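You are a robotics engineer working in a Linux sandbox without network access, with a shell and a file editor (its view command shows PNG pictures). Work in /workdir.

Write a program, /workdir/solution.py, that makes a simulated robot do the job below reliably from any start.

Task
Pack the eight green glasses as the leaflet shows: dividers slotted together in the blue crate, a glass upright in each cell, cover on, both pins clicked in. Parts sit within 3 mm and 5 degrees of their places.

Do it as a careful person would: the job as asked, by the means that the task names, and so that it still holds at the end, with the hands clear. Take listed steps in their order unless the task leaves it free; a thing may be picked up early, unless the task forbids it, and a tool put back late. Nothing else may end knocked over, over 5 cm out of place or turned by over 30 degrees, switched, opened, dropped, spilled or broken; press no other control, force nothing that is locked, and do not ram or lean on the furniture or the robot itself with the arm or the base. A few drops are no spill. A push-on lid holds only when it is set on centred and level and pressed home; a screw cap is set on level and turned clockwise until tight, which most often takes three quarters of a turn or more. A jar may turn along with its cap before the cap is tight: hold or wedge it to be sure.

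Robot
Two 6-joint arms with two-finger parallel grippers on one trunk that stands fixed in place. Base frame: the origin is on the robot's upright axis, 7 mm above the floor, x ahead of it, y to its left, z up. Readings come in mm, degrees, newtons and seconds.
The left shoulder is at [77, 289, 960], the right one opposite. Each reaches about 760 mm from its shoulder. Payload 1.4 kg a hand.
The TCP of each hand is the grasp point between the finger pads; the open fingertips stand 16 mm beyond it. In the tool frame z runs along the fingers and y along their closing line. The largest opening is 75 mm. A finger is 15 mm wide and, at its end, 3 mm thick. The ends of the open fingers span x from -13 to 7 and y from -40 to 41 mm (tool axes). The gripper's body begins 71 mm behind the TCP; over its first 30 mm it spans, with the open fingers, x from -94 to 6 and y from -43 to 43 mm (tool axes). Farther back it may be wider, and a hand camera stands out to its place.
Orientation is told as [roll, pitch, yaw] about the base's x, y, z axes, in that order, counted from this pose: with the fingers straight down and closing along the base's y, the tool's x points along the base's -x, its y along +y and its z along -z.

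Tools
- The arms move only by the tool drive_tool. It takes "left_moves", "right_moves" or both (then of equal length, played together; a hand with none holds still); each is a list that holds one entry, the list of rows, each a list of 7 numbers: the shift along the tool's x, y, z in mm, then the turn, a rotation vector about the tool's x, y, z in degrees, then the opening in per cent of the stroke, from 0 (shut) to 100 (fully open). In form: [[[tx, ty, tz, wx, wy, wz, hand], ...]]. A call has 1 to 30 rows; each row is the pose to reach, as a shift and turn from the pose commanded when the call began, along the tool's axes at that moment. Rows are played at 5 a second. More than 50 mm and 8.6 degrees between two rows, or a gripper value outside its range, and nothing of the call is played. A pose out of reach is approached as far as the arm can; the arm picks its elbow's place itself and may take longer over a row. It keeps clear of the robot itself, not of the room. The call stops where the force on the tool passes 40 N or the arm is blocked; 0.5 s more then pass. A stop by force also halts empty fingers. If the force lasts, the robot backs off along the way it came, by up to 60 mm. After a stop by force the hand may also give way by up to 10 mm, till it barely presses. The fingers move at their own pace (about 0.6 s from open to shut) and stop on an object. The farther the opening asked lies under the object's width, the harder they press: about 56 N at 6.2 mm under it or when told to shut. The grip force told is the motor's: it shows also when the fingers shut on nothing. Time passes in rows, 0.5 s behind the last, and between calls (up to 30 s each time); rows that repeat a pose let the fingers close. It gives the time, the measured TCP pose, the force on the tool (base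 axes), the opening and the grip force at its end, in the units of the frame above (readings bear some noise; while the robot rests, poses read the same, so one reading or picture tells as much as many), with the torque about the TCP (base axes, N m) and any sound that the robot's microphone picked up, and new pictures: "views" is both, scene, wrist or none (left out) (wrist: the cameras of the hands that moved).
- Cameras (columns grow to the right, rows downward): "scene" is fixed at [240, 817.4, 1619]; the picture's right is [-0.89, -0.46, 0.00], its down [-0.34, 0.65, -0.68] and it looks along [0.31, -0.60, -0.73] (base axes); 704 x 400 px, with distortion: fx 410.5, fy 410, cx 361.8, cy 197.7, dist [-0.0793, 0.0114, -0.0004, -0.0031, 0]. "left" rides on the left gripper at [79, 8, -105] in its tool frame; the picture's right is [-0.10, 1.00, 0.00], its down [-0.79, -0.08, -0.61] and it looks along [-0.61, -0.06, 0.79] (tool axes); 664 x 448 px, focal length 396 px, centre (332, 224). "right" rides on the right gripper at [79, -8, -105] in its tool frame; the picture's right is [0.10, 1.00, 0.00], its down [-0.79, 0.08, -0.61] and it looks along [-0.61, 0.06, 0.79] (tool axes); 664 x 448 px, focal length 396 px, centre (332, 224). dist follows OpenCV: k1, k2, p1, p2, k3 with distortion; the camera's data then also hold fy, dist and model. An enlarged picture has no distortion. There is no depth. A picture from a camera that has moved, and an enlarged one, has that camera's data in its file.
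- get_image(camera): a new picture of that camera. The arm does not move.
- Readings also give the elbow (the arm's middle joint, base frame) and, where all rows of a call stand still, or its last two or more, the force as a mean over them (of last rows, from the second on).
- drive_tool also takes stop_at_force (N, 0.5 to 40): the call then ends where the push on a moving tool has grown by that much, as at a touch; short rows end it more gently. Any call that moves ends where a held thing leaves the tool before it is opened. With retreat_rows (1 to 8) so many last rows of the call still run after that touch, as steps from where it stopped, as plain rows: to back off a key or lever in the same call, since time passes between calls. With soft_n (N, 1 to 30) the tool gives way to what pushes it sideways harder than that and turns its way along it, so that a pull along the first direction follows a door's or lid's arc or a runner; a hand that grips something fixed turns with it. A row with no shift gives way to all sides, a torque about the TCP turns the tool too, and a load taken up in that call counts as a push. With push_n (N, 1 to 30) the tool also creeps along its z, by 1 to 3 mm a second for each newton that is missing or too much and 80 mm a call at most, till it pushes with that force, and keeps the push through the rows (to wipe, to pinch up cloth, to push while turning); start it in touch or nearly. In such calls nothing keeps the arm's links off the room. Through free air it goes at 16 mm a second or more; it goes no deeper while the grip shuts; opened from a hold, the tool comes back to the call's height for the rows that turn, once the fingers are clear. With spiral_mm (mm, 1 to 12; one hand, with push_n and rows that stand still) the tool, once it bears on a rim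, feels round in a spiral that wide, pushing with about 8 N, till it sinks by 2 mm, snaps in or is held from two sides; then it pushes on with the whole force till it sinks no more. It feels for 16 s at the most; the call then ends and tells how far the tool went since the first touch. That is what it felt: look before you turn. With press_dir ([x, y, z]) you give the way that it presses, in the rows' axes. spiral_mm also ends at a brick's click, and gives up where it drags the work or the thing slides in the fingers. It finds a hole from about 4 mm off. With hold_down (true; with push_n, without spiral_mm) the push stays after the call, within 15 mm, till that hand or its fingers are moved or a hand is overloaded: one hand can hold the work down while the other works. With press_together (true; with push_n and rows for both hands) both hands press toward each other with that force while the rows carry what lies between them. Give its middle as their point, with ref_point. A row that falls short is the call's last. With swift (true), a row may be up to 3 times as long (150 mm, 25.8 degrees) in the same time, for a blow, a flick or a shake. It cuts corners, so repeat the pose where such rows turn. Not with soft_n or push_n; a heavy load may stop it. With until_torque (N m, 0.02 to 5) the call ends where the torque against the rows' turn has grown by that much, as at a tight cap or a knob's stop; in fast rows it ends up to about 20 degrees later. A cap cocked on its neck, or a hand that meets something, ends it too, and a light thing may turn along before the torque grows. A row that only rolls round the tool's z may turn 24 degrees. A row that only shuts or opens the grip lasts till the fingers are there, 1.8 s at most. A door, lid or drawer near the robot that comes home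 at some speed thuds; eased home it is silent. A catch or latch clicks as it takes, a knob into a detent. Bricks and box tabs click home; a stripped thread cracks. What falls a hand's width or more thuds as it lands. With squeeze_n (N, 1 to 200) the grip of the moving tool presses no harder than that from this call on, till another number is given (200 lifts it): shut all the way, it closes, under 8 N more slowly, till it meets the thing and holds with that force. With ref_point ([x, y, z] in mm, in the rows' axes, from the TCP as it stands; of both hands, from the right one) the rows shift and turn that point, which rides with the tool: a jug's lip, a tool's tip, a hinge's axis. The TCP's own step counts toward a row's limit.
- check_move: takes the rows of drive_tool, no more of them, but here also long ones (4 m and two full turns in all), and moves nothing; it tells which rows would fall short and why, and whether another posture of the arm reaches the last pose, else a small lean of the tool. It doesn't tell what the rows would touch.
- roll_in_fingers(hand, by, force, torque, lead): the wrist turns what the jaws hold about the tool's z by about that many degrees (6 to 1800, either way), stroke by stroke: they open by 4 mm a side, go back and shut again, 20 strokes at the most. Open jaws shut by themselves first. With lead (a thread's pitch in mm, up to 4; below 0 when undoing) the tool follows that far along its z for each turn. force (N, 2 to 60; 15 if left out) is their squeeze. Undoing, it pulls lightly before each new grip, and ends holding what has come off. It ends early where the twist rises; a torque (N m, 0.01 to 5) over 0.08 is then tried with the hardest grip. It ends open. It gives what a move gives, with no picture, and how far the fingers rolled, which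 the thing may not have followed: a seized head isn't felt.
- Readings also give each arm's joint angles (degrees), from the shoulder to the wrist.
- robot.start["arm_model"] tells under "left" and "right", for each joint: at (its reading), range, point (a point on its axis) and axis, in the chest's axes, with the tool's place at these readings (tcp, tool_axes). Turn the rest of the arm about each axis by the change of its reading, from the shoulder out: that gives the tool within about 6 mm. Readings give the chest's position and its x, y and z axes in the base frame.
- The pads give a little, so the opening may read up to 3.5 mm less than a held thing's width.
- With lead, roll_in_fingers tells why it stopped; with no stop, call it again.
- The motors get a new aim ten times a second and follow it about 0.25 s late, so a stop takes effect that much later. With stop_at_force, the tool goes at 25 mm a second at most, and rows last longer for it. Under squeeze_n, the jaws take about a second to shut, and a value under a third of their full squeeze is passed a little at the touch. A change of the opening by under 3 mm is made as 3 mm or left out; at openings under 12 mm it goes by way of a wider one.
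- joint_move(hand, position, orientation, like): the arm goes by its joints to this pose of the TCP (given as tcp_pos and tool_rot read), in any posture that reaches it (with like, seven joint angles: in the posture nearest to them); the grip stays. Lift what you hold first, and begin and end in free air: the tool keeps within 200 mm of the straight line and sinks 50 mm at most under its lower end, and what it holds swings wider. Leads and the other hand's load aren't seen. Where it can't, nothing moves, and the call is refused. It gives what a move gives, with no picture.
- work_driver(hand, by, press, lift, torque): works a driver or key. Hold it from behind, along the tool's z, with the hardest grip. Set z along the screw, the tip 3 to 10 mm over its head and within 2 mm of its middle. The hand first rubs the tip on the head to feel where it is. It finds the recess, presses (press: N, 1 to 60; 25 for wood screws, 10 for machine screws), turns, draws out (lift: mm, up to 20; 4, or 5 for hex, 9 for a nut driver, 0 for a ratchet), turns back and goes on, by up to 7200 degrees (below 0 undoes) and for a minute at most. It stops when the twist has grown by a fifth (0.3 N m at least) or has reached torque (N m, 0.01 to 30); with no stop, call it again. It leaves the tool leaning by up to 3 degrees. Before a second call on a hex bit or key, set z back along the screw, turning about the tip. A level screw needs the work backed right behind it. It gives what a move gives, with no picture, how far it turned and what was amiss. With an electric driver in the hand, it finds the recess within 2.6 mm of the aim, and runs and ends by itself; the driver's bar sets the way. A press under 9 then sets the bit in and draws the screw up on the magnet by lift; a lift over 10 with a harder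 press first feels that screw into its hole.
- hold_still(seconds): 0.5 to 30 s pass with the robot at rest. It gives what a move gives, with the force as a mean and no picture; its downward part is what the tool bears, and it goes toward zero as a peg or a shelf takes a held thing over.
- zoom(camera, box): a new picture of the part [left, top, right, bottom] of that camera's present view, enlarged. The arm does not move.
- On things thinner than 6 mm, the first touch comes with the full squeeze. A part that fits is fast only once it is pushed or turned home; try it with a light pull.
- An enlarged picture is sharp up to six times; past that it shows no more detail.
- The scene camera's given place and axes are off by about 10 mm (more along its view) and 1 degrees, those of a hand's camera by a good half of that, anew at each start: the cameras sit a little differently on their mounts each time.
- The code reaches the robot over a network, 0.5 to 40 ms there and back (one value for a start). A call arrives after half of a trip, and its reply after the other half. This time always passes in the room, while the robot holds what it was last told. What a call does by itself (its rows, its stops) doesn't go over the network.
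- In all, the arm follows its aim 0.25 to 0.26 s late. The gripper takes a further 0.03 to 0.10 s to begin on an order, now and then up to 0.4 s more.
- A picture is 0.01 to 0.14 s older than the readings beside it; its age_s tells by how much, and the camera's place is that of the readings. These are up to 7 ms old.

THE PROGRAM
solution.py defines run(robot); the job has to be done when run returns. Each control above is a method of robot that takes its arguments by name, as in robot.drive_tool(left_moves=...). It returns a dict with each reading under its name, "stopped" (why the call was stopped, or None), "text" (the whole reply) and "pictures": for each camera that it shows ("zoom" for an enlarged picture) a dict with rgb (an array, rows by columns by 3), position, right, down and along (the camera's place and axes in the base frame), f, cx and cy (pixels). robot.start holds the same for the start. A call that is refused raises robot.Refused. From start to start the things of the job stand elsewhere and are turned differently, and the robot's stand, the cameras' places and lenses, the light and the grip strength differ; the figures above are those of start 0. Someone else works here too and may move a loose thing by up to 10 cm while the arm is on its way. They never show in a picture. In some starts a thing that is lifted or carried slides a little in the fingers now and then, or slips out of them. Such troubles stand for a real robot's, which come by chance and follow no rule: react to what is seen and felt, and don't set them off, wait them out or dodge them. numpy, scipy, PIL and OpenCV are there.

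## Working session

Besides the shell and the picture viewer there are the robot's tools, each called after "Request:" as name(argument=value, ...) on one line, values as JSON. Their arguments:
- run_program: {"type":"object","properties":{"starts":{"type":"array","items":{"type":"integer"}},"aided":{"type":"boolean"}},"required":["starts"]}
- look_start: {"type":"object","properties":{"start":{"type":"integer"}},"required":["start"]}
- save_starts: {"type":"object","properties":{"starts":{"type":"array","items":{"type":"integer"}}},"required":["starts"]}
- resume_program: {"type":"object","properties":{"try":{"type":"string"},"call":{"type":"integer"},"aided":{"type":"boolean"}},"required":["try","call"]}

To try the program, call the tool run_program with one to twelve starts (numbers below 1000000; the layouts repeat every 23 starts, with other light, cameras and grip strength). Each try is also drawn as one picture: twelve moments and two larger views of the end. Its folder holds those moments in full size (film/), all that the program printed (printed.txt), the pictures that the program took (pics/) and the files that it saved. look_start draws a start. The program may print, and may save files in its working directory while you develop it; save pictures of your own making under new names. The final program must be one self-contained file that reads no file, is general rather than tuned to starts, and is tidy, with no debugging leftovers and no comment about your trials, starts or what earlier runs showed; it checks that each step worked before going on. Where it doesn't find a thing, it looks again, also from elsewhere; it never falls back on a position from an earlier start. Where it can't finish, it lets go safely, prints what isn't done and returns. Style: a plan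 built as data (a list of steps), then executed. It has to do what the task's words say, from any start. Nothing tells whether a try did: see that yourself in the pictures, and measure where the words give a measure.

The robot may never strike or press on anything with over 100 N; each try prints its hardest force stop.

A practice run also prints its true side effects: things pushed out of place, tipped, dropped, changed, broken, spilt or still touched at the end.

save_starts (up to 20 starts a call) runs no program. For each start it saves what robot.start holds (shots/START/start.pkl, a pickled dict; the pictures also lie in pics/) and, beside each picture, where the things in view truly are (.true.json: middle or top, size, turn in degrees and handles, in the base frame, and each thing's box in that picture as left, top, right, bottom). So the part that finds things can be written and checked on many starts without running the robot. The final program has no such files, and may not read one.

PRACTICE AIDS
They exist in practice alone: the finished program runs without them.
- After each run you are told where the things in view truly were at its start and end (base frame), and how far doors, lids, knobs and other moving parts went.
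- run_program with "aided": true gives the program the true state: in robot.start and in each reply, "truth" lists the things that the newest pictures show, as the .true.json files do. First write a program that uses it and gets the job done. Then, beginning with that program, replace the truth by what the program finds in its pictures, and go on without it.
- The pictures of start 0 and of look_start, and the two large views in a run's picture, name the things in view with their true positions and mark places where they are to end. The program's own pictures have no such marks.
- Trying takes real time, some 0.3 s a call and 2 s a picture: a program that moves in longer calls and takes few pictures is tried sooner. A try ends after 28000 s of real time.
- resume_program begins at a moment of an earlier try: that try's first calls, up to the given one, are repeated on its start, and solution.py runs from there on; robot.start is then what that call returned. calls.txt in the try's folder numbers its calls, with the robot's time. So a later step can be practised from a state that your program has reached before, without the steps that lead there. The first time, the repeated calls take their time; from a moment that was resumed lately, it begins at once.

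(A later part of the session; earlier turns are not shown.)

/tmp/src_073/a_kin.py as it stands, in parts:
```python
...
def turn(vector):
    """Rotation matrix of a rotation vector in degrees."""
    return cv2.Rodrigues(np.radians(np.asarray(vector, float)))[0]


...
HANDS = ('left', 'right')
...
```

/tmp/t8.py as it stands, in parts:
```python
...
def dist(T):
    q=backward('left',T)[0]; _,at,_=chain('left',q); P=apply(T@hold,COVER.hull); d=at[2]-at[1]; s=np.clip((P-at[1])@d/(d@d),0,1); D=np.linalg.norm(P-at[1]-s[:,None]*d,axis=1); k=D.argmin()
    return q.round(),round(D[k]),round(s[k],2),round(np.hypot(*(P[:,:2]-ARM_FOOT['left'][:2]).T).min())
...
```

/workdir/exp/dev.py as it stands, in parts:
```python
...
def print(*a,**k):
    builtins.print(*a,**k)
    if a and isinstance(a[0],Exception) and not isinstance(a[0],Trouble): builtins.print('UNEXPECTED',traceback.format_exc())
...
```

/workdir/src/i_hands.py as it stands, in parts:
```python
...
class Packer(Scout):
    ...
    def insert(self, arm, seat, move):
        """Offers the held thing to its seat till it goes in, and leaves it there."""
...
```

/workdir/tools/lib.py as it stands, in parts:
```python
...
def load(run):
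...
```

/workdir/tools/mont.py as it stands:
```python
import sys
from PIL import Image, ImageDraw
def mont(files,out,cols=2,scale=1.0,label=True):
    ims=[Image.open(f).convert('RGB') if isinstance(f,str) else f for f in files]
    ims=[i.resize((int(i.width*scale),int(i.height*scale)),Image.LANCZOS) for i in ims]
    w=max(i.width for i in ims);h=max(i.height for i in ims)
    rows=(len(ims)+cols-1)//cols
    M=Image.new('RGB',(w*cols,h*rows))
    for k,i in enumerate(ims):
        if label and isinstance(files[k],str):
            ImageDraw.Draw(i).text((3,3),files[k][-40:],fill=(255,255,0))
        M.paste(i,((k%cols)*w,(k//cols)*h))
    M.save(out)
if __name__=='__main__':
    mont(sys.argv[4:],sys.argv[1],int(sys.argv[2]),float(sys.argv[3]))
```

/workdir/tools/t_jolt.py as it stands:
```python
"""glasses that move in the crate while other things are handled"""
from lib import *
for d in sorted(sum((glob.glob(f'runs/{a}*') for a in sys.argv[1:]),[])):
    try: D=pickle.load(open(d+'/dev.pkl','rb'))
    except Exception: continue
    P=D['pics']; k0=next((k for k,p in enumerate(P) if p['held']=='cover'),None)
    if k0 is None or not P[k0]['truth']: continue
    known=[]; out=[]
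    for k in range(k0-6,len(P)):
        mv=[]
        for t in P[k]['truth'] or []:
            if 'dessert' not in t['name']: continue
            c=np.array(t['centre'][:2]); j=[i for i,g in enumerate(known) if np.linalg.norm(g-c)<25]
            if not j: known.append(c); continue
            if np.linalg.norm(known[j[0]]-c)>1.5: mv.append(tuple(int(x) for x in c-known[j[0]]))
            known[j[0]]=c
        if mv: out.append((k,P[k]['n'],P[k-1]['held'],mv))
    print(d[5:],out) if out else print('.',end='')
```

Request:
run_program(starts=[152,153,157,158,159,160,161,162,163,164,165,166], aided=true)

```text
start 152: the program ran to its end; ended at 1232 s after 915 calls; force stops 0; side effects: none; picture: runs/078_start152/film.png
truly, at the start (base frame, mm): blue glass crate middle [425.0, 174.0, 754.0], turned 117.0 degrees; long divider middle [403.0, 535.0, 759.0], turned 12.0 degrees; short divider middle [468.0, 592.0, 759.0], turned 12.0 degrees; short divider middle [321.0, 561.0, 759.0], turned 12.0 degrees; short divider middle [386.0, 617.0, 759.0], turned 12.0 degrees; green dessert glass middle [614.0, -34.0, 772.0], turned -77.0 degrees; green dessert glass middle [632.0, -112.0, 772.0], turned -77.0 degrees; green dessert glass middle [650.0, -190.0, 772.0], turned -77.0 degrees; green dessert glass middle [536.0, -53.0, 772.0], turned -77.0 degrees; green dessert glass middle [554.0, -131.0, 772.0], turned -77.0 degrees; green dessert glass middle [572.0, -208.0, 772.0], turned -77.0 degrees; green dessert glass middle [458.0, -71.0, 772.0], turned -77.0 degrees; green dessert glass middle [386.0, -127.0, 769.0], turned -156.0 degrees; clear crate cover middle [423.0, 441.0, 771.0], turned 12.0 degrees; red locking pin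 middle [525.0, -246.0, 748.0], turned -71.0 degrees; red locking pin middle [481.0, -140.0, 748.0], turned 155.0 degrees
truly, at the end (base frame, mm): blue glass crate middle [425.0, 175.0, 754.0], turned 117.0 degrees; long divider middle [424.0, 175.0, 755.0], turned -63.0 degrees; short divider middle [395.0, 231.0, 755.0], turned 27.0 degrees; short divider middle [454.0, 117.0, 755.0], turned 27.0 degrees; short divider middle [424.0, 174.0, 755.0], turned 27.0 degrees; green dessert glass middle [496.0, 104.0, 768.0], turned -51.0 degrees; green dessert glass middle [466.0, 160.0, 768.0], turned -49.0 degrees; green dessert glass middle [382.0, 190.0, 768.0], turned 22.0 degrees; green dessert glass middle [436.0, 217.0, 768.0], turned -47.0 degrees; green dessert glass middle [441.0, 76.0, 768.0], turned -35.0 degrees; green dessert glass middle [412.0, 131.0, 768.0], turned -26.0 degrees; green dessert glass middle [406.0, 273.0, 768.0], turned -50.0 degrees; green dessert glass middle [355.0, 247.0, 768.0], turned -131.0 degrees; clear crate cover middle [424.0, 175.0, 799.0], turned -63.0 degrees; red locking pin middle [494.0, 39.0, 776.0], turned -102.0 degrees; red locking pin middle [355.0, 310.0, 776.0], turned 90.0 degrees

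start 153: the program ran to its end; ended at 1277 s after 963 calls; force stops 0; side effects: none; picture: runs/078_start153/film.png
truly, at the start (base frame, mm): blue glass crate middle [537.0, -241.0, 758.0], turned 144.0 degrees; long divider middle [614.0, 148.0, 763.0], turned -13.0 degrees; short divider middle [697.0, 172.0, 763.0], turned -13.0 degrees; short divider middle [550.0, 206.0, 763.0], turned -13.0 degrees; short divider middle [633.0, 230.0, 763.0], turned -13.0 degrees; green dessert glass middle [586.0, -461.0, 776.0], turned -103.0 degrees; green dessert glass middle [568.0, -539.0, 776.0], turned -103.0 degrees; green dessert glass middle [409.0, -368.0, 773.0], turned -98.0 degrees; green dessert glass middle [515.0, -431.0, 776.0], turned -157.0 degrees; green dessert glass middle [490.0, -520.0, 776.0], turned -103.0 degrees; green dessert glass middle [471.0, -598.0, 776.0], turned -103.0 degrees; green dessert glass middle [316.0, -545.0, 773.0], turned -78.0 degrees; green dessert glass middle [412.0, -502.0, 776.0], turned -103.0 degrees; clear crate cover middle [592.0, 54.0, 775.0], turned -13.0 degrees; red locking pin middle [310.0, -481.0, 745.0], turned 16.0 degrees; glass board middle [475.0, -517.0, 747.0], turned -103.0 degrees
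truly, at the end (base frame, mm): blue glass crate middle [438.0, -161.0, 758.0], turned 78.0 degrees; long divider middle [438.0, -161.0, 759.0], turned 78.0 degrees; short divider middle [438.0, -161.0, 759.0], turned -12.0 degrees; short divider middle [451.0, -98.0, 759.0], turned -12.0 degrees; green dessert glass middle [487.0, -74.0, 772.0], turned -55.0 degrees; green dessert glass middle [474.0, -135.0, 772.0], turned -53.0 degrees; green dessert glass middle [428.0, -61.0, 772.0], turned -138.0 degrees; green dessert glass middle [416.0, -123.0, 772.0], turned -112.0 degrees; green dessert glass middle [448.0, -260.0, 772.0], turned -124.0 degrees; green dessert glass middle [461.0, -199.0, 772.0], turned -39.0 degrees; green dessert glass middle [390.0, -250.0, 772.0], turned -114.0 degrees; green dessert glass middle [403.0, -186.0, 772.0], turned -44.0 degrees; clear crate cover middle [438.0, -162.0, 803.0], turned -102.0 degrees; red locking pin middle [407.0, -310.0, 780.0], turned -93.0 degrees; red locking pin middle [469.0, -12.0, 780.0], turned 87.0 degrees; glass board middle [475.0, -517.0, 747.0], turned -103.0 degrees

start 157: the program ran to its end; ended at 1013 s after 769 calls; force stops 0; side effects: none; picture: runs/078_start157/film.png
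truly, at the start (base frame, mm): blue glass crate middle [427.0, 33.0, 756.0], turned -177.0 degrees; long divider middle [444.0, 381.0, 761.0], turned 6.0 degrees; short divider middle [514.0, 431.0, 761.0], turned 6.0 degrees; short divider middle [365.0, 415.0, 761.0], turned 6.0 degrees; short divider middle [435.0, 465.0, 761.0], turned 6.0 degrees; green dessert glass middle [575.0, -231.0, 774.0], turned -167.0 degrees; green dessert glass middle [557.0, -156.0, 766.0], turned 12.0 degrees; green dessert glass middle [575.0, -399.0, 774.0], turned 107.0 degrees; green dessert glass middle [478.0, -223.0, 774.0], turned 128.0 degrees; green dessert glass middle [478.0, -316.0, 774.0], turned -87.0 degrees; green dessert glass middle [482.0, -396.0, 774.0], turned -87.0 degrees; green dessert glass middle [332.0, -185.0, 771.0], turned 61.0 degrees; green dessert glass middle [360.0, -312.0, 774.0], turned -81.0 degrees; clear crate cover middle [454.0, 286.0, 774.0], turned 6.0 degrees; red locking pin middle [331.0, -258.0, 751.0], turned -132.0 degrees; red locking pin middle [264.0, -402.0, 743.0], turned -164.0 degrees
truly, at the end (base frame, mm): blue glass crate middle [423.0, 29.0, 756.0], turned -84.0 degrees; long divider middle [423.0, 29.0, 757.0], turned -84.0 degrees; short divider middle [416.0, 92.0, 757.0], turned 6.0 degrees; short divider middle [430.0, -35.0, 757.0], turned 6.0 degrees; short divider middle [423.0, 29.0, 757.0], turned 6.0 degrees; green dessert glass middle [451.0, 64.0, 770.0], turned -132.0 degrees; green dessert glass middle [456.0, 0.0, 770.0], turned 47.0 degrees; green dessert glass middle [383.0, 121.0, 770.0], turned 166.0 degrees; green dessert glass middle [390.0, 57.0, 770.0], turned 159.0 degrees; green dessert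 glass middle [464.0, -63.0, 770.0], turned -40.0 degrees; green dessert glass middle [397.0, -6.0, 770.0], turned -25.0 degrees; green dessert glass middle [442.0, 127.0, 770.0], turned 105.0 degrees; green dessert glass middle [403.0, -70.0, 770.0], turned -116.0 degrees; clear crate cover middle [423.0, 29.0, 802.0], turned -84.0 degrees; red locking pin middle [407.0, 181.0, 779.0], turned 158.0 degrees; red locking pin middle [439.0, -123.0, 779.0], turned -59.0 degrees

start 158: the program ran to its end; ended at 1049 s after 784 calls; force stops 0; side effects: none; picture: runs/078_start158/film.png
truly, at the start (base frame, mm): blue glass crate middle [528.0, 39.0, 755.0], turned 166.0 degrees; long divider middle [511.0, 403.0, 760.0], turned 5.0 degrees; short divider middle [583.0, 450.0, 760.0], turned 5.0 degrees; short divider middle [433.0, 438.0, 760.0], turned 5.0 degrees; short divider middle [505.0, 486.0, 760.0], turned 5.0 degrees; green dessert glass middle [657.0, -174.0, 773.0], turned -33.0 degrees; green dessert glass middle [654.0, -271.0, 773.0], turned -83.0 degrees; green dessert glass middle [664.0, -350.0, 773.0], turned -83.0 degrees; green dessert glass middle [574.0, -201.0, 773.0], turned -142.0 degrees; green dessert glass middle [575.0, -280.0, 773.0], turned -83.0 degrees; green dessert glass middle [570.0, -385.0, 773.0], turned -99.0 degrees; green dessert glass middle [445.0, -187.0, 773.0], turned -123.0 degrees; green dessert glass middle [495.0, -290.0, 773.0], turned -83.0 degrees; clear crate cover middle [483.0, 269.0, 772.0], turned -170.0 degrees; red locking pin middle [433.0, -273.0, 750.0], turned -102.0 degrees; red locking pin middle [465.0, -374.0, 762.0], turned -83.0 degrees
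truly, at the end (base frame, mm): blue glass crate middle [507.0, 7.0, 755.0], turned 108.0 degrees; long divider middle [506.0, 6.0, 756.0], turned -72.0 degrees; short divider middle [526.0, -54.0, 756.0], turned 18.0 degrees; short divider middle [486.0, 68.0, 756.0], turned 18.0 degrees; short divider middle [507.0, 6.0, 756.0], turned 18.0 degrees; green dessert glass middle [525.0, 46.0, 769.0], turned -22.0 degrees; green dessert glass middle [544.0, -15.0, 769.0], turned -30.0 degrees; green dessert glass middle [505.0, 108.0, 769.0], turned -27.0 degrees; green dessert glass middle [448.0, 89.0, 769.0], turned -104.0 degrees; green dessert glass middle [564.0, -76.0, 769.0], turned -36.0 degrees; green dessert glass middle [467.0, 27.0, 769.0], turned -32.0 degrees; green dessert glass middle [487.0, -33.0, 769.0], turned -85.0 degrees; green dessert glass middle [506.0, -95.0, 769.0], turned -107.0 degrees; clear crate cover middle [507.0, 6.0, 800.0], turned 108.0 degrees; red locking pin middle [459.0, 152.0, 777.0], turned 89.0 degrees; red locking pin middle [553.0, -138.0, 777.0], turned -170.0 degrees

start 159: the program ran to its end; ended at 993 s after 709 calls; force stops 0; side effects: none; picture: runs/078_start159/film.png
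truly, at the start (base frame, mm): blue glass crate middle [425.0, 104.0, 772.0], turned -124.0 degrees; long divider middle [420.0, 491.0, 777.0], turned 0.0 degrees; short divider middle [495.0, 534.0, 777.0], turned 0.0 degrees; short divider middle [345.0, 533.0, 777.0], turned 0.0 degrees; short divider middle [420.0, 575.0, 777.0], turned 0.0 degrees; green dessert glass middle [518.0, -131.0, 790.0], turned 1.0 degrees; green dessert glass middle [530.0, -220.0, 790.0], turned -92.0 degrees; green dessert glass middle [528.0, -300.0, 790.0], turned -92.0 degrees; green dessert glass middle [452.0, -138.0, 790.0], turned -92.0 degrees; green dessert glass middle [450.0, -218.0, 790.0], turned -92.0 degrees; green dessert glass middle [448.0, -298.0, 790.0], turned -92.0 degrees; green dessert glass middle [338.0, -142.0, 790.0], turned -151.0 degrees; green dessert glass middle [349.0, -228.0, 790.0], turned 90.0 degrees; clear crate cover middle [439.0, 376.0, 789.0], turned 1.0 degrees; red locking pin middle [388.0, -296.0, 779.0], turned -92.0 degrees; red locking pin middle [310.0, -310.0, 766.0], turned -125.0 degrees
truly, at the end (base frame, mm): blue glass crate middle [426.0, 104.0, 772.0], turned -124.0 degrees; long divider middle [425.0, 104.0, 773.0], turned -124.0 degrees; short divider middle [462.0, 156.0, 773.0], turned -35.0 degrees; short divider middle [389.0, 51.0, 773.0], turned -34.0 degrees; green dessert glass middle [468.0, 112.0, 786.0], turned -13.0 degrees; green dessert glass middle [432.0, 60.0, 786.0], turned -98.0 degrees; green dessert glass middle [418.0, 145.0, 786.0], turned -70.0 degrees; green dessert glass middle [503.0, 166.0, 786.0], turned -111.0 degrees; green dessert glass middle [382.0, 94.0, 786.0], turned -93.0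 degrees; green dessert glass middle [346.0, 41.0, 786.0], turned -89.0 degrees; green dessert glass middle [455.0, 200.0, 786.0], turned -90.0 degrees; green dessert glass middle [397.0, 8.0, 786.0], turned 84.0 degrees; clear crate cover middle [425.0, 104.0, 817.0], turned -124.0 degrees; red locking pin middle [339.0, -22.0, 794.0], turned -33.0 degrees; red locking pin middle [512.0, 230.0, 794.0], turned 86.0 degrees; divider board middle [420.0, 461.0, 759.0], turned -90.0 degrees

start 160: the program ran to its end; ended at 1117 s after 813 calls; force stops 0; side effects: none; picture: runs/078_start160/film.png
truly, at the start (base frame, mm): blue glass crate middle [503.0, 66.0, 763.0], turned 85.0 degrees; long divider middle [461.0, 441.0, 768.0], turned 8.0 degrees; short divider middle [529.0, 493.0, 768.0], turned 8.0 degrees; short divider middle [381.0, 471.0, 768.0], turned 8.0 degrees; short divider middle [449.0, 524.0, 768.0], turned 8.0 degrees; green dessert glass middle [638.0, -170.0, 781.0], turned -159.0 degrees; green dessert glass middle [643.0, -240.0, 781.0], turned -83.0 degrees; green dessert glass middle [710.0, -336.0, 778.0], turned -119.0 degrees; green dessert glass middle [554.0, -170.0, 781.0], turned -83.0 degrees; green dessert glass middle [563.0, -250.0, 781.0], turned -83.0 degrees; green dessert glass middle [573.0, -338.0, 781.0], turned -159.0 degrees; green dessert glass middle [441.0, -178.0, 781.0], turned -173.0 degrees; green dessert glass middle [495.0, -235.0, 781.0], turned 179.0 degrees; clear crate cover middle [476.0, 346.0, 781.0], turned 8.0 degrees; red locking pin middle [361.0, -306.0, 750.0], turned -1.0 degrees; red locking pin middle [421.0, -231.0, 758.0], turned -167.0 degrees
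truly, at the end (base frame, mm): blue glass crate middle [502.0, 66.0, 763.0], turned 84.0 degrees; long divider middle [502.0, 66.0, 764.0], turned -96.0 degrees; short divider middle [496.0, 3.0, 764.0], turned -6.0 degrees; short divider middle [502.0, 66.0, 764.0], turned -6.0 degrees; short divider middle [508.0, 130.0, 764.0], turned -6.0 degrees; green dessert glass middle [528.0, 31.0, 777.0], turned -137.0 degrees; green dessert glass middle [474.0, 98.0, 777.0], turned -42.0 degrees; green dessert glass middle [540.0, 158.0, 777.0], turned -78.0 degrees; green dessert glass middle [481.0, 163.0, 777.0], turned -61.0 degrees; green dessert glass middle [523.0, -33.0, 777.0], turned -56.0 degrees; green dessert glass middle [468.0, 35.0, 777.0], turned -121.0 degrees; green dessert glass middle [534.0, 94.0, 777.0], turned -162.0 degrees; green dessert glass middle [461.0, -28.0, 777.0], turned -150.0 degrees; clear crate cover middle [503.0, 67.0, 809.0], turned -96.0 degrees; red locking pin middle [487.0, -85.0, 785.0], turned -143.0 degrees; divider board middle [466.0, 411.0, 750.0], turned -82.0 degrees

start 161: the program ran to its end; ended at 971 s after 703 calls; force stops 0; side effects: none; picture: runs/078_start161/film.png
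truly, at the start (base frame, mm): blue glass crate middle [490.0, 68.0, 770.0], turned -131.0 degrees; long divider middle [476.0, 429.0, 775.0], turned 8.0 degrees; short divider middle [544.0, 481.0, 775.0], turned 8.0 degrees; short divider middle [396.0, 460.0, 775.0], turned 8.0 degrees; short divider middle [464.0, 512.0, 775.0], turned 8.0 degrees; green dessert glass middle [651.0, -152.0, 788.0], turned 30.0 degrees; green dessert glass middle [649.0, -260.0, 788.0], turned -79.0 degrees; green dessert glass middle [643.0, -326.0, 788.0], turned 13.0 degrees; green dessert glass middle [571.0, -164.0, 788.0], turned -126.0 degrees; green dessert glass middle [571.0, -296.0, 788.0], turned -165.0 degrees; green dessert glass middle [441.0, -192.0, 788.0], turned 98.0 degrees; green dessert glass middle [431.0, -327.0, 788.0], turned 120.0 degrees; green dessert glass middle [492.0, -291.0, 788.0], turned -79.0 degrees; clear crate cover middle [489.0, 334.0, 787.0], turned 8.0 degrees; red locking pin middle [497.0, -341.0, 765.0], turned 116.0 degrees; red locking pin middle [568.0, -346.0, 765.0], turned 95.0 degrees
truly, at the end (base frame, mm): blue glass crate middle [406.0, 41.0, 770.0], turned 102.0 degrees; long divider middle [406.0, 41.0, 771.0], turned -78.0 degrees; short divider middle [419.0, -22.0, 771.0], turned 12.0 degrees; short divider middle [407.0, 41.0, 771.0], turned 11.0 degrees; short divider middle [393.0, 103.0, 771.0], turned 11.0 degrees; green dessert glass middle [429.0, 79.0, 784.0], turned 73.0 degrees; green dessert glass middle [417.0, 141.0, 784.0], turned -36.0 degrees; green dessert glass middle [358.0, 129.0, 784.0], turned 76.0 degrees; green dessert glass middle [443.0, 16.0, 784.0], turned -89.0 degrees; green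 dessert glass middle [371.0, 66.0, 784.0], turned -119.0 degrees; green dessert glass middle [455.0, -48.0, 784.0], turned 137.0 degrees; green dessert glass middle [396.0, -60.0, 784.0], turned 80.0 degrees; green dessert glass middle [384.0, 5.0, 784.0], turned -30.0 degrees; clear crate cover middle [406.0, 41.0, 815.0], turned -78.0 degrees; red locking pin middle [436.0, -109.0, 793.0], turned -62.0 degrees; red locking pin middle [376.0, 190.0, 792.0], turned 92.0 degrees

start 162: the program ran to its end; ended at 1066 s after 799 calls; force stops 0; side effects: none; picture: runs/078_start162/film.png
truly, at the start (base frame, mm): blue glass crate middle [477.0, -85.0, 755.0], turned 0.0 degrees; long divider middle [543.0, 263.0, 760.0], turned -7.0 degrees; short divider middle [622.0, 296.0, 760.0], turned -7.0 degrees; short divider middle [473.0, 313.0, 760.0], turned -7.0 degrees; short divider middle [553.0, 346.0, 760.0], turned -7.0 degrees; green dessert glass middle [560.0, -362.0, 773.0], turned -97.0 degrees; green dessert glass middle [584.0, -269.0, 765.0], turned 145.0 degrees; green dessert glass middle [536.0, -539.0, 773.0], turned 131.0 degrees; green dessert glass middle [461.0, -257.0, 765.0], turned 115.0 degrees; green dessert glass middle [482.0, -379.0, 773.0], turned -119.0 degrees; green dessert glass middle [451.0, -517.0, 773.0], turned -2.0 degrees; green dessert glass middle [401.0, -343.0, 773.0], turned -97.0 degrees; green dessert glass middle [392.0, -423.0, 773.0], turned -97.0 degrees; clear crate cover middle [517.0, 118.0, 772.0], turned 5.0 degrees; red locking pin middle [316.0, -344.0, 743.0], turned 169.0 degrees; glass board middle [457.0, -430.0, 744.0], turned -97.0 degrees
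truly, at the end (base frame, mm): blue glass crate middle [419.0, -139.0, 755.0], turned 48.0 degrees; long divider middle [420.0, -139.0, 756.0], turned 48.0 degrees; short divider middle [462.0, -91.0, 756.0], turned -42.0 degrees; green dessert glass middle [459.0, -48.0, 769.0], turned -91.0 degrees; green dessert glass middle [462.0, -136.0, 769.0], turned 138.0 degrees; green dessert glass middle [502.0, -88.0, 769.0], turned 156.0 degrees; green dessert glass middle [334.0, -188.0, 769.0], turned 113.0 degrees; green dessert glass middle [378.0, -230.0, 769.0], turned -101.0 degrees; green dessert glass middle [418.0, -95.0, 769.0], turned 19.0 degrees; green dessert glass middle [420.0, -183.0, 769.0], turned -95.0 degrees; green dessert glass middle [376.0, -142.0, 769.0], turned 16.0 degrees; clear crate cover middle [419.0, -138.0, 800.0], turned 48.0 degrees; red locking pin middle [317.0, -252.0, 777.0], turned -105.0 degrees; red locking pin middle [521.0, -26.0, 777.0], turned -94.0 degrees; glass board middle [456.0, -430.0, 744.0], turned -97.0 degrees

start 163: the program ran to its end; ended at 939 s after 695 calls; force stops 0; side effects: none; picture: runs/078_start163/film.png
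truly, at the start (base frame, mm): blue glass crate middle [444.0, 17.0, 765.0], turned 1.0 degrees; long divider middle [444.0, 423.0, 770.0], turned 7.0 degrees; short divider middle [514.0, 473.0, 770.0], turned 7.0 degrees; short divider middle [365.0, 456.0, 770.0], turned 7.0 degrees; short divider middle [435.0, 507.0, 770.0], turned 7.0 degrees; green dessert glass middle [516.0, -111.0, 776.0], turned -133.0 degrees; green dessert glass middle [584.0, -268.0, 784.0], turned -84.0 degrees; green dessert glass middle [629.0, -361.0, 784.0], turned 2.0 degrees; green dessert glass middle [501.0, -216.0, 784.0], turned -134.0 degrees; green dessert glass middle [517.0, -316.0, 784.0], turned 140.0 degrees; green dessert glass middle [343.0, -309.0, 781.0], turned -1.0 degrees; green dessert glass middle [386.0, -186.0, 784.0], turned 122.0 degrees; green dessert glass middle [425.0, -285.0, 784.0], turned -84.0 degrees; clear crate cover middle [455.0, 328.0, 783.0], turned 7.0 degrees; red locking pin middle [521.0, -380.0, 760.0], turned 12.0 degrees; red locking pin middle [441.0, -391.0, 760.0], turned -132.0 degrees
truly, at the end (base frame, mm): blue glass crate middle [359.0, 38.0, 765.0], turned -84.0 degrees; long divider middle [359.0, 38.0, 766.0], turned -84.0 degrees; short divider middle [353.0, 102.0, 766.0], turned 6.0 degrees; green dessert glass middle [386.0, 73.0, 780.0], turned -105.0 degrees; green dessert glass middle [319.0, 130.0, 780.0], turned -45.0 degrees; green dessert glass middle [379.0, 135.0, 780.0], turned 54.0 degrees; green dessert glass middle [326.0, 67.0, 780.0], turned -102.0 degrees; green dessert glass middle [393.0, 10.0, 780.0], turned -171.0 degrees; green dessert glass middle [339.0, -60.0, 780.0], turned -30.0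 degrees; clear crate cover middle [359.0, 39.0, 811.0], turned -84.0 degrees; red locking pin middle [344.0, 190.0, 788.0], turned 103.0 degrees; divider board middle [448.0, 393.0, 752.0], turned -83.0 degrees

start 164: the program ran to its end; ended at 929 s after 710 calls; force stops 0; side effects: none; picture: runs/078_start164/film.png
truly, at the start (base frame, mm): blue glass crate middle [387.0, 21.0, 754.0], turned 82.0 degrees; long divider middle [383.0, 391.0, 759.0], turned 7.0 degrees; short divider middle [453.0, 442.0, 759.0], turned 7.0 degrees; short divider middle [304.0, 425.0, 759.0], turned 7.0 degrees; short divider middle [374.0, 475.0, 759.0], turned 7.0 degrees; green dessert glass middle [551.0, -202.0, 772.0], turned -85.0 degrees; green dessert glass middle [576.0, -270.0, 772.0], turned 175.0 degrees; green dessert glass middle [619.0, -353.0, 769.0], turned -62.0 degrees; green dessert glass middle [471.0, -209.0, 772.0], turned -85.0 degrees; green dessert glass middle [477.0, -288.0, 772.0], turned -85.0 degrees; green dessert glass middle [484.0, -368.0, 772.0], turned -85.0 degrees; green dessert glass middle [391.0, -215.0, 772.0], turned -85.0 degrees; green dessert glass middle [358.0, -302.0, 772.0], turned -29.0 degrees; clear crate cover middle [394.0, 296.0, 772.0], turned 7.0 degrees; red locking pin middle [550.0, -349.0, 749.0], turned 12.0 degrees; red locking pin middle [348.0, -406.0, 749.0], turned -136.0 degrees
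truly, at the end (base frame, mm): blue glass crate middle [387.0, 21.0, 754.0], turned 81.0 degrees; long divider middle [387.0, 22.0, 755.0], turned -99.0 degrees; short divider middle [377.0, -42.0, 755.0], turned -9.0 degrees; short divider middle [397.0, 85.0, 755.0], turned -9.0 degrees; green dessert glass middle [420.0, 48.0, 768.0], turned -63.0 degrees; green dessert glass middle [372.0, 121.0, 768.0], turned -154.0 degrees; green dessert glass middle [431.0, 111.0, 768.0], turned -37.0 degrees; green dessert glass middle [412.0, -15.0, 768.0], turned -61.0 degrees; green dessert glass middle [363.0, 59.0, 768.0], turned -58.0 degrees; green dessert glass middle [353.0, -7.0, 768.0], turned -43.0 degrees; green dessert glass middle [343.0, -70.0, 768.0], turned -143.0 degrees; green dessert glass middle [403.0, -77.0, 768.0], turned -75.0 degrees; clear crate cover middle [387.0, 22.0, 800.0], turned -99.0 degrees; red locking pin middle [409.0, 172.0, 777.0], turned 49.0 degrees; red locking pin middle [364.0, -129.0, 776.0], turned -98.0 degrees; divider board middle [387.0, 362.0, 741.0], turned -83.0 degrees

start 165: the program ran to its end; ended at 1109 s after 782 calls; force stops 0; side effects: none; picture: runs/078_start165/film.png
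truly, at the start (base frame, mm): blue glass crate middle [397.0, 205.0, 766.0], turned 55.0 degrees; long divider middle [308.0, 545.0, 771.0], turned 14.0 degrees; short divider middle [370.0, 605.0, 771.0], turned 14.0 degrees; short divider middle [225.0, 568.0, 771.0], turned 14.0 degrees; short divider middle [287.0, 627.0, 771.0], turned 14.0 degrees; green dessert glass middle [562.0, -17.0, 784.0], turned -76.0 degrees; green dessert glass middle [582.0, -95.0, 784.0], turned -76.0 degrees; green dessert glass middle [632.0, -188.0, 784.0], turned 104.0 degrees; green dessert glass middle [482.0, 15.0, 781.0], turned -3.0 degrees; green dessert glass middle [504.0, -115.0, 784.0], turned -76.0 degrees; green dessert glass middle [524.0, -192.0, 784.0], turned -76.0 degrees; green dessert glass middle [327.0, -90.0, 781.0], turned -179.0 degrees; green dessert glass middle [385.0, -152.0, 784.0], turned -79.0 degrees; clear crate cover middle [332.0, 452.0, 783.0], turned 14.0 degrees; red locking pin middle [466.0, -207.0, 773.0], turned -76.0 degrees; red locking pin middle [405.0, -69.0, 760.0], turned 91.0 degrees
truly, at the end (base frame, mm): blue glass crate middle [397.0, 205.0, 766.0], turned 55.0 degrees; long divider middle [397.0, 205.0, 767.0], turned 55.0 degrees; short divider middle [433.0, 258.0, 767.0], turned -35.0 degrees; short divider middle [397.0, 205.0, 767.0], turned -35.0 degrees; short divider middle [360.0, 153.0, 767.0], turned -35.0 degrees; green dessert glass middle [476.0, 267.0, 780.0], turned 123.0 degrees; green dessert glass middle [354.0, 196.0, 780.0], turned -37.0 degrees; green dessert glass middle [404.0, 162.0, 780.0], turned -173.0 degrees; green dessert glass middle [391.0, 249.0, 780.0], turned 7.0 degrees;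 green dessert glass middle [318.0, 144.0, 780.0], turned 2.0 degrees; green dessert glass middle [367.0, 111.0, 780.0], turned -85.0 degrees; green dessert glass middle [427.0, 301.0, 780.0], turned -16.0 degrees; green dessert glass middle [440.0, 215.0, 780.0], turned -29.0 degrees; clear crate cover middle [396.0, 205.0, 811.0], turned 55.0 degrees; red locking pin middle [310.0, 80.0, 788.0], turned -36.0 degrees; red locking pin middle [483.0, 330.0, 789.0], turned 86.0 degrees

start 166: the program ran to its end; ended at 1041 s after 787 calls; force stops 0; side effects: none; picture: runs/078_start166/film.png
truly, at the start (base frame, mm): blue glass crate middle [432.0, -42.0, 769.0], turned -179.0 degrees; long divider middle [445.0, 365.0, 774.0], turned -4.0 degrees; short divider middle [523.0, 402.0, 774.0], turned -4.0 degrees; short divider middle [373.0, 411.0, 774.0], turned -4.0 degrees; short divider middle [450.0, 448.0, 774.0], turned -4.0 degrees; green dessert glass middle [511.0, -257.0, 787.0], turned -92.0 degrees; green dessert glass middle [523.0, -323.0, 787.0], turned -93.0 degrees; green dessert glass middle [530.0, -423.0, 787.0], turned -69.0 degrees; green dessert glass middle [521.0, -182.0, 779.0], turned -33.0 degrees; green dessert glass middle [380.0, -335.0, 787.0], turned -144.0 degrees; green dessert glass middle [426.0, -414.0, 787.0], turned -92.0 degrees; green dessert glass middle [329.0, -223.0, 787.0], turned 68.0 degrees; green dessert glass middle [264.0, -331.0, 784.0], turned 174.0 degrees; clear crate cover middle [439.0, 269.0, 786.0], turned -4.0 degrees; red locking pin middle [366.0, -412.0, 776.0], turned -92.0 degrees; red locking pin middle [306.0, -410.0, 776.0], turned -92.0 degrees
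truly, at the end (base frame, mm): blue glass crate middle [372.0, -13.0, 769.0], turned 113.0 degrees; long divider middle [372.0, -13.0, 770.0], turned -67.0 degrees; short divider middle [372.0, -13.0, 770.0], turned 23.0 degrees; short divider middle [347.0, 46.0, 770.0], turned 22.0 degrees; short divider middle [396.0, -72.0, 770.0], turned 23.0 degrees; green dessert glass middle [332.0, 6.0, 783.0], turned -31.0 degrees; green dessert glass middle [363.0, 87.0, 783.0], turned -28.0 degrees; green dessert glass middle [411.0, -32.0, 783.0], turned 8.0 degrees; green dessert glass middle [388.0, 28.0, 783.0], turned 22.0 degrees; green dessert glass middle [307.0, 64.0, 783.0], turned -77.0 degrees; green dessert glass middle [437.0, -90.0, 783.0], turned -95.0 degrees; green dessert glass middle [356.0, -54.0, 783.0], turned 117.0 degrees; green dessert glass middle [382.0, -114.0, 783.0], turned 111.0 degrees; clear crate cover middle [372.0, -14.0, 814.0], turned -67.0 degrees; red locking pin middle [313.0, 128.0, 791.0], turned 17.0 degrees; red locking pin middle [431.0, -154.0, 791.0], turned -117.0 degrees
```

```bash
cd /workdir; python3 tools/s.py 078 | cut -c1-260; python3 tools/fin.py 078 | cut -c1-200; python3 tools/t_jolt.py 078
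```

```text
152:  Llo5.@ Lsh5. Lsh5. Lsh5.@ Lgl10. Lgl25. Rgl25. Rgl25. Lgl35 <c365p114 stopped in row 6 (left hand): the held thing left the tool; the commanded pose i> <c365p114 the left arm was stopped: stopped in row 6 (left hand): the held thing left the > Lgl35. Rgl
153: @ Rcr10>@ Llo35.@@ Rcr0>@ Lsh35G.@ Rcr0>@ Lsh20. Lsh35.@ Rgl10. Rgl9. Rgl15. Rgl10. Rgl3. Rgl15. Rgl25. Rgl25.@ Lco45.......@ Rpi32!!. push!!!!*! Rpi20> Lpi13> Lpi32!. push!!!*!@ [1277s p262 cpu 55] 
157: @ Rcr10>@ Llo5~F.~F.G.@ Lsh5. Lsh5. Lsh5.@ Rgl5. Rgl10. Rgl15. Rgl15. Lgl24. Rgl15. Rgl20. Rgl20.@ Lco5.@ Rpi2> Lpi31!!. push!!!!*! Rpi33!!. push!!*!@ [1013s p222 cpu 46] 
158: @ Lcr20>@ Llo15~F.~F.G.@ Lsh5. Lsh15. Lsh35.@ Rgl10. Rgl15. Rgl20. Rgl25. Rgl25. Rgl30. Rgl35. Rgl35.@ Lco20.@ Rpi0!. push!!!*! Rpi2> Lpi32!!. push!!!!*!@ [1049s p219 cpu 39] 
159:  Llo5.@ Lsh5. Lsh5. Lsh10.@ Rgl10. Rgl15. Rgl15. Lgl20. Rgl20. Rgl35. Rgl35. Lgl35.@ Lco5..@ Rpi30!!. push!!*! Rpi2> Lpi32!!. push!!!*!@ [993s p214 cpu 39] 
160:  Llo5.@ Lsh5. Lsh5. Lsh10.@ Rgl15. Rgl20. Lgl20. Rgl25. Rgl20. Lgl35. Rgl35. Rgl35. Rgl50> Lgl15.@ Lco10..@ Rpi3> Lpi32!. push!!*! Rpi32!. push!!!*! Lco4@ [1117s p227 cpu 37] 
161: @ Lcr0>@ Llo5.@ Lsh5. Lsh5. Lsh10.@ Rgl5. Rgl15. Rgl15. Rgl20. Rgl20. Rgl30. Rgl35. Rgl35.@ Lco10.@ Rpi17> Lpi31!. push!!!!*! Rpi37> Rpi32!. push!!!!*!@ [971s p209 cpu 45] 
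162: @ Rcr0>@ Llo20.@@ Rcr0>@ Lsh20. Lsh20. Lsh25.@ Rgl5. Rgl0. Rgl15. Rgl15. Rgl10. Rgl10. Rgl15. Rgl20. Rgl20. Rgl15.@ Rco40.@ Rpi28!!. push!!!*! Rpi2> Lpi31!. push!!*!@ [1066s p229 cpu 38] 
163: @ Lcr0>@ Llo5.@ Lsh5. Lsh5. Lsh5.@ Rgl0. Rgl10. Rgl15. Rgl10. Rgl13. Rgl15. Rgl20. Rgl31.@ Lco5.@ Rpi32!. push!!!!*! Rpi13> Lpi32!. push!!!*!@ [939s p204 cpu 45] 
164:  Llo5.@ Lsh5. Lsh5. Lsh15.@ Rgl5. Rgl0. Rgl10. Rgl10. Rgl15. Rgl15. Rgl20. Rgl31@@.@ Lco5.@ Rpi2> Rpi32!. push!!!*! Rpi2> Lpi32!. push!!*!@ [929s p217 cpu 35] 
165:  Llo0.@ Lsh5. Lsh5. Lsh5.@ Lgl7. Rgl20. Rgl20. Lgl14. Lgl25. Rgl35. Lgl10. Rgl35. Lgl35 <c524p158 stopped in row 6 (left hand): the held thing left the tool; the commanded pose i> <c524p158 the left arm was stopped: stopped in row 6 (left hand): the held 
166: @ Lcr0>@ Llo4.@ Lsh5. Lsh5. Lsh5.@ Rgl10. Rgl10. Rgl10. Rgl20. Rgl15. Rgl15. Rgl20. Rgl12.@ Lco5.@ Rpi15!!.!!.!!.!!.!. push!!!*! Rpi15!!.!!.!!.!!.!!. push!!!*!@ [1041s p224 cpu 49] 
078_start152 lo 1.0/0/0 | sh 1.4/0/0 | gl 2.4/0/0 | co 1.0/0/0 | pi 0.3/0/0 1.1/0/1
078_start153 lo 0.0/0/0 | sh 0.5/0/0 | gl 1.9/0/0 | co 1.0/0/0 | pi 0.7/0/1 0.7/0/0
078_start157 lo 0.0/0/0 | sh 0.7/0/0 | gl 1.5/0/0 | co 0.0/0/0 | pi 0.4/1/1 0.4/0/1
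078_start158 lo 1.4/0/0 | sh 1.2/0/0 | gl 2.6/0/0 | co 1.0/0/0 | pi 1.1/0/0 0.9/0/1
078_start159 lo 1.0/0/0 | sh 1.2/0/0 | gl 2.5/0/0 | co 1.0/0/0 | pi 1.8/0/0 0.9/0/0
078_start160 lo 0.0/0/0 | sh 0.9/0/0 | gl 3.3/0/0 | co 1.4/0/0 | pi 1.0/0/0 1.1/0/0
078_start161 lo 0.0/0/0 | sh 1.0/0/0 | gl 1.7/0/0 | co 0.0/0/0 | pi 1.7/0/0 1.9/0/3
078_start162 lo 1.0/0/0 | sh 1.0/0/0 | gl 3.5/0/0 | co 1.0/0/0 | pi 0.3/0/0 0.3/0/2
078_start163 lo 0.0/0/0 | sh 0.8/0/0 | gl 1.6/0/0 | co 1.0/0/0 | pi 1.1/1/1 1.0/0/1
078_start164 lo 1.0/0/0 | sh 1.0/0/0 | gl 2.1/0/0 | co 1.0/0/0 | pi 1.0/0/1 1.9/0/2
078_start165 lo 0.0/0/0 | sh 0.9/0/0 | gl 1.9/0/0 | co 1.0/0/0 | pi 0.4/0/1 1.4/0/2
078_start166 lo 0.0/0/0 | sh 1.0/0/0 | gl 1.7/0/0 | co 1.0/0/0 | pi 0.9/0/0 0.9/0/1
.....078_start160 [(204, 715, 'pin', [(0, -2), (0, -2), (-1, -2)]), (217, 765, 'pin', [(-2, 0)])]
.078_start162 [(198, 655, None, [(3, 5), (1, 2), (2, 1), (2, 3)])]
....
```

```bash
cd /workdir; cat > /tmp/a.py <<'E'
import sys; sys.path.insert(0,'/workdir/tools')
from lib import *
for run,k in (('078_start160',204),('078_start160',217),('078_start162',198)):
    D=pickle.load(open('runs/'+run+'/dev.pkl','rb')); print(run); P=D['pics']
    for i in range(P[k-1]['n'],P[k]['n']):
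        name,kw,r=D['calls'][i]
        if name=='drive_tool':
            h='left' if 'left_moves' in kw else 'right'
            rows=kw[h+'_moves'][0]
            print(i+1,len(rows),np.array(rows[-1]).round(0),r[h+'_tcp_pos'],r[h+'_tool_rot'],r[h+'_ft_force'],r[h+'_gripper_width'],'SNAP'*('snap' in r['text']))
    for j in (k-1,k):
        print(j,[(t['name'][0],)+tuple(int(x) for x in t['centre'])+(t['tilt'],) for t in P[j]['truth'] if any(s in t['name'] for s in('dessert','blue','cover','locking'))])
E
python3 /tmp/a.py | sed "s/[',]//g"; awk '/^\[76[0-9] /,0' runs/078_start160/out.txt | grep -v "fit see_crate\|press ->" | cut -c1-170 | tail -32
```

```text
078_start160
708 5 [-22.  -1.  11.   0.  -0.   0.   0.] [514.7 228.7 819.7] [2.6 57.6 98.2] [-2.6 -0.4 2.7] 19.1 
709 7 [-15.   8.   4.  -2.  -4.  -1.   0.] [513.9 229.1 817.6] [2.3 57.4 97.8] [0.7 0.4 3.0] 19.1 
710 7 [-21.   6.  10.  -1.  -4.  -1.   0.] [514.4 229.2 811.3] [2.1 56.5 97.5] [-0.4 0.0 6.9] 19.1 
711 9 [ 34. -13. -20.   3.   7.   2.   0.] [514.4 228.2 814.7] [2.7 57.2 98.1] [-2.3 -0.9 0.9] 19.1 
712 2 [ 0.  0.  0.  0.  0.  0. 43.] [515.7 228.6 813.8] [1.6 57.2 97.2] [1.5 -0.2 -0.1] 32.2 
713 6 [ 47.  -2. -30.   0.   1.   1.  43.] [516.6 229.4 862.9] [2.2 57.2 97.8] [0.4 0.0 -1.5] 32.2 
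714 8 [ 22.  -3. -37.  -0. -33.  -2. 100.] [518.1 249.7 900.3] [2.5 25.0 98.0] [0.0 0.6 -0.6] 75.0 
203 [(b 503 66 763 0) (g 529 32 777 0) (g 474 100 777 0) (g 541 159 777 0) (g 481 164 777 0) (g 524 -32 777 0) (g 469 36 777 0) (g 535 96 777 0) (g 463 -27 777 0) (c 503 66 809 0) (r 361 -306 750 87) (r 516 218 806 0)]
204 [(b 503 66 763 0) (g 529 31 777 0) (g 474 98 777 0) (g 540 159 777 0) (g 481 163 777 0) (g 524 -33 777 0) (g 469 35 777 0) (g 535 94 777 0) (g 462 -29 777 0) (c 503 67 809 0) (r 361 -306 750 87) (r 517 218 791 1)]
078_start160
758 5 [-20.  -0.  15.   1.  -1.   0.   0.] [495.4 -87.4 811.0] [-0.5 54.6 -85.0] [-4.7 -0.7 2.4] 19.1 
759 7 [-17.  -9.   5.   1.  -4.   2.   0.] [495.1 -88.3 808.7] [-0.9 54.1 -85.4] [2.4 0.8 4.0] 19.1 
760 7 [-22.  -7.  11.   1.  -4.   2.   0.] [494.9 -89.7 803.0] [-0.6 53.0 -85.3] [1.2 0.0 5.0] 19.1 
761 9 [ 37.  14. -22.  -3.   7.  -4.   0.] [494.3 -88.5 805.8] [-0.9 53.8 -85.4] [-2.1 0.3 -0.1] 19.1 
762 2 [ 0.  0.  0.  0.  0.  0. 42.] [495.5 -88.2 806.8] [-0.9 53.8 -85.4] [-1.3 0.3 0.7] 31.1 
763 6 [ 44.  -1. -34.   0.   1.   0.  42.] [493.0 -89.4 853.8] [-2.1 53.8 -86.2] [0.0 0.1 -1.1] 31.1 
764 7 [ 16.  -3. -44.   7. -30.  -1. 100.] [494.6 -118.2 893.5] [-5.5 24.0 -82.0] [-0.2 -0.1 -0.7] 75.0 
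216 [(b 503 66 763 0) (g 529 31 777 0) (g 474 98 777 0) (g 540 159 777 0) (g 481 163 777 0) (g 524 -33 777 0) (g 469 35 777 0) (g 535 94 777 0) (g 462 -29 777 0) (c 503 67 809 0) (r 489 -84 809 1) (r 517 218 785 0)]
217 [(b 502 66 763 0) (g 528 31 777 0) (g 473 98 777 0) (g 540 158 777 0) (g 480 163 777 0) (g 522 -33 777 0) (g 468 35 777 0) (g 534 94 777 0) (g 461 -28 777 0) (c 502 67 809 0) (r 488 -85 791 4) (r 517 218 785 0)]
078_start162
652 2 [-5.  0.  8. -0. -2. -0. 41.] [325.8 -342.7 795.6] [-1.1 24.7 3.4] [0.7 0.1 -0.5] 30.4 
653 4 [-5. -0. 16. -0.  0.  0. 41.] [324.5 -342.2 779.3] [-0.9 25.0 3.4] [-1.7 -0.3 2.0] 30.4 
654 6 [-13.   0.  27.   0.   0.  -0.  41.] [325.0 -344.4 754.0] [-1.2 24.8 3.2] [0.7 -0.7 2.5] 30.4 
197 [(b 418 -140 755 0) (g 459 -48 769 0) (g 461 -137 769 0) (g 503 -89 769 0) (g 331 -193 769 0) (g 377 -232 769 0) (g 416 -96 769 0) (g 419 -184 769 0) (g 374 -145 769 0) (c 418 -140 800 0) (r 316 -344 743 67) (r 276 -366 741 87)]
198 [(b 419 -139 755 0) (g 459 -47 769 0) (g 462 -136 769 0) (g 502 -88 769 0) (g 334 -188 769 0) (g 378 -230 769 0) (g 418 -95 769 0) (g 420 -183 769 0) (g 376 -142 769 0) (c 419 -138 800 0) (r 316 -344 743 67) (r 276 -366 741 87)]
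[760 1043s p216] offer -> True (0, 0, 0) -0.3
[765 1050s p217]   fit seat_seen 1.00 64 [-0.2  0.4  2.4 -2.5 -1.2 -0. ]
[765 1050s p217] insert -> TRUE [array([ 0.8, -1.9,  5. ,  4. ])]
[765 1050s p217] CLICK_IN call 765 cpu 36
[767 1054s p218]   fit seat_seen 0.99 82 [ 0.3  0.4  4.1 -4.  -1.8 -0. ]
[779 1067s p220] TEXT drive_tool None heard: snap
[781 1070s p220] click_in -> right lean 10 True [ 0.8 -1.9  5.   4. ]
[783 1072s p221]   fit seat_seen 0.91 245 [-0.1  0.1 -0.2  0.   0.1 -0. ]
[783 1072s p221]   fit seat_seen 0.95 40 [-0.7 -1.1  0.5 -0.1  0.2  0.2]
[783 1072s p221] ROUTE call 783 cpu 37
[784 1078s p221] TAKE left cover [501.8  68.3 816.7] tilt 1 lean 4 cost 1.4 grip 5
[793 1089s p224] take -> width 13.6 lag [ 0.1 -0.2 -0.6  0.4  0.1 -0.1]
[807 1108s p225]   fit seat_seen 0.93 168 [ 0.1 -0.   0.1 -0.  -0.2 -0. ]
[807 1108s p225]   fit seat_seen 1.00 24 [-0.5  0.5 -0.3  0.   0.1  0. ]
[807 1108s p225] LOCATE_CRATE left
[809 1109s p226] locate_crate -> [503.4  70.3 739.9] 84.55812438516071
[809 1109s p226]   fit seat_seen 0.78 53 [ 0.1  0.4 -0.2 -0.8 -1.  -0. ]
[809 1109s p226]   fit seat_seen 0.00 0 [0. 0. 0. 0. 0. 0.]
[811 1111s p227]   fit seat_seen 1.00 64 [ 0.4 -0.4  0.7  0.2 -0.4 -0. ]
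[813 1117s p227] cpu 37
```

```bash
cd /workdir && cat > tools/t_jump.py <<'E'
"""packed glasses that jump relative to the crate, and what the hands did"""
from lib import *
for d in sorted(sum((glob.glob(f'runs/{a}*') for a in sys.argv[1:]),[])):
    try: D=pickle.load(open(d+'/dev.pkl','rb'))
    except Exception: continue
    P=D['pics']; known=[]; kc=next((k for k,p in enumerate(P) if p['held']=='cover'),999)
    for k,p in enumerate(P):
        T=p['truth'] or []; c=[t for t in T if 'blue glass' in t['name']]
        if not c: continue
        c=c[0]; mv=[]; Rm=turn((0,0,c['yaw']))[:2,:2]
        for t in T:
            if 'dessert' not in t['name'] or abs(t['centre'][2]-c['centre'][2]-14.5)>1: continue
            g=np.subtract(t['centre'][:2],c['centre'][:2]); l=g@Rm
            if abs(l[0])>110 or abs(l[1])>40: continue
            j=[i for i,o in enumerate(known) if np.linalg.norm(o[0]-g)<25]
            if not j: known.append([g,k,k,c['yaw']]); continue
            o=known[j[0]]
            if np.linalg.norm(o[0]-g)>2.1 and k>o[2]+3 and o[3]==c['yaw']: mv.append((int(round(l[0]/32)),*((g-o[0])@Rm).round().astype(int).tolist())); k0=o[1]
            o[:2]=g,k; o[3]=c['yaw']
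        if mv:
            tc=np.array([r[h+'_tcp_pos'] for _,_,r in D['calls'][P[k0]['n']:p['n']] for h in HANDS if h+'_tcp_pos' in r])-c['centre']
            l=np.c_[tc[:,:2]@Rm,tc[:,2]]; dist=np.linalg.norm(np.maximum(abs(l)-[165,67,45],0),axis=1)
            print(d[5:].replace('_start',':'),'p%d-%d'%(k0,k),'c%d'%p['n'],'COV'*(k>kc),P[k-1]['held'],'near %.0f'%dist.min(),l[dist.argmin()].round(),mv)
E
python3 tools/t_jump.py 044 045 049 052 062 071 073 078 | sed "s/,//g" | cut -c1-170
```

```text
044:29 p164-170 c592  glass near 0 [102.  30.  41.] [(3 -3 2)]
044:29 p187-193 c695  glass near 0 [-86.  31.  41.] [(-3 -2 -1)]
044:29 p222-223 c853  glass near 0 [ 98. -29.  43.] [(3 -1 -2)]
045:73 p166-172 c600  glass near 0 [ 97. -32.  42.] [(3 -1 3)]
049:102 p106-124 c401  glass near 0 [-26. -28.  45.] [(-1 -3 0)]
049:103 p145-151 c484  glass near 0 [91. 37. 44.] [(3 3 -3)]
049:103 p152-153 c493  glass near 0 [93. 35. 44.] [(3 1 2)]
049:106 p160-166 c548  glass near 0 [35. 33. 39.] [(1 -2 -1)]
049:106 p166-168 c558  glass near 0 [33. 31. 40.] [(1 2 2)]
049:110 p150-195 c667  glass near 0 [-26. -37.  39.] [(-1 -1 2)]
052:113 p160-161 c520  glass near 0 [27. 32. 41.] [(1 0 -2)]
052:115 p139-144 c467  glass near 0 [98. 29. 39.] [(3 -3 3)]
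052:117 p156-175 c582  glass near 0 [-32.  27.  43.] [(-1 -2 3)]
052:117 p210-216 c753  glass near 0 [-97.  29.  40.] [(-3 1 -3)]
052:118 p145-163 c508  glass near 0 [91. 28. 45.] [(1 1 -2)]
052:120 p166-185 c619  glass near 0 [36. 32. 45.] [(1 -3 3)]
052:122 p141-158 c515  glass near 0 [-33. -33.  41.] [(-1 -2 2)]
052:122 p160-161 c536  glass near 0 [-41. -38.  45.] [(-1 3 -2)]
052:122 p164-170 c563  glass near 0 [-34. -32.  38.] [(-1 -1 3)]
062:127 p161-168 c610  glass near 0 [-89. -34.  46.] [(-3 -2 1)]
062:128 p123-155 c511  glass near 0 [-31.  31.  37.] [(-1 -3 3)]
062:128 p169-186 c627  glass near 0 [-98. -29.  43.] [(-3 2 -1)]
062:128 p208-209 c707 COV pin near 0 [154.   4.  36.] [(-3 3 -1) (-3 2 1)]
062:129 p142-175 c592  glass near 0 [-94. -34.  43.] [(-3 -1 5)]
062:132 p169-188 c638  glass near 0 [ 27. -29.  45.] [(1 3 0)]
062:133 p199-205 c733  glass near 7 [44. 23. 52.] [(1 2 5)]
071:136 p162-168 c547  glass near 0 [-96.  30.  40.] [(-3 -1 3)]
071:137 p175-181 c634  glass near 0 [91. 35. 44.] [(3 1 -3)]
071:141 p161-167 c533  glass near 0 [ 88. -28.  42.] [(3 2 -4)]
071:141 p167-168 c537  glass near 0 [ 89. -30.  44.] [(3 1 2)]
071:145 p125-142 c452  glass near 0 [ 29. -30.  42.] [(1 -2 2)]
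071:146 p178-184 c613  glass near 0 [-29. -31.  42.] [(-1 -3 3)]
073:148 p169-176 c596  glass near 0 [-89.  31.  42.] [(-3 -1 -2)]
073:152 p164-170 c575  glass near 0 [-30. -33.  40.] [(-1 0 2)]
073:152 p197-198 c686 COV pin near 0 [-155.   -1.   42.] [(1 -4 2) (3 -4 -1) (3 -4 0)]
073:154 p177-183 c591  glass near 0 [-94.  24.  45.] [(-3 0 3)]
073:156 p159-165 c533  glass near 0 [-31.  27.  44.] [(-1 6 -1)]
073:157 p151-190 c643  glass near 0 [ 91. -29.  42.] [(3 2 3)]
078:152 p137-143 c489  glass near 0 [37. 32. 39.] [(1 -2 -1)]
078:152 p156-162 c575  glass near 0 [-28. -28.  41.] [(-1 -2 0)]
078:160 p93-124 c418  glass near 0 [-99. -33.  41.] [(-1 2 -3)]
078:160 p124-125 c423  glass near 0 [-38.  30.  43.] [(-1 -1 2)]
078:160 p203-204 c715 COV pin near 3 [164.   3.  48.] [(-3 -2 1)]
078:162 p174-180 c598  glass near 0 [ 97. -26.  45.] [(3 2 -1)]
078:162 p197-198 c655 COV None near 49 [-214.  -67.   41.] [(-3 4 1) (-1 2 1)]
078:165 p137-143 c466  glass near 0 [-39.  30.  42.] [(-1 3 0)]
```

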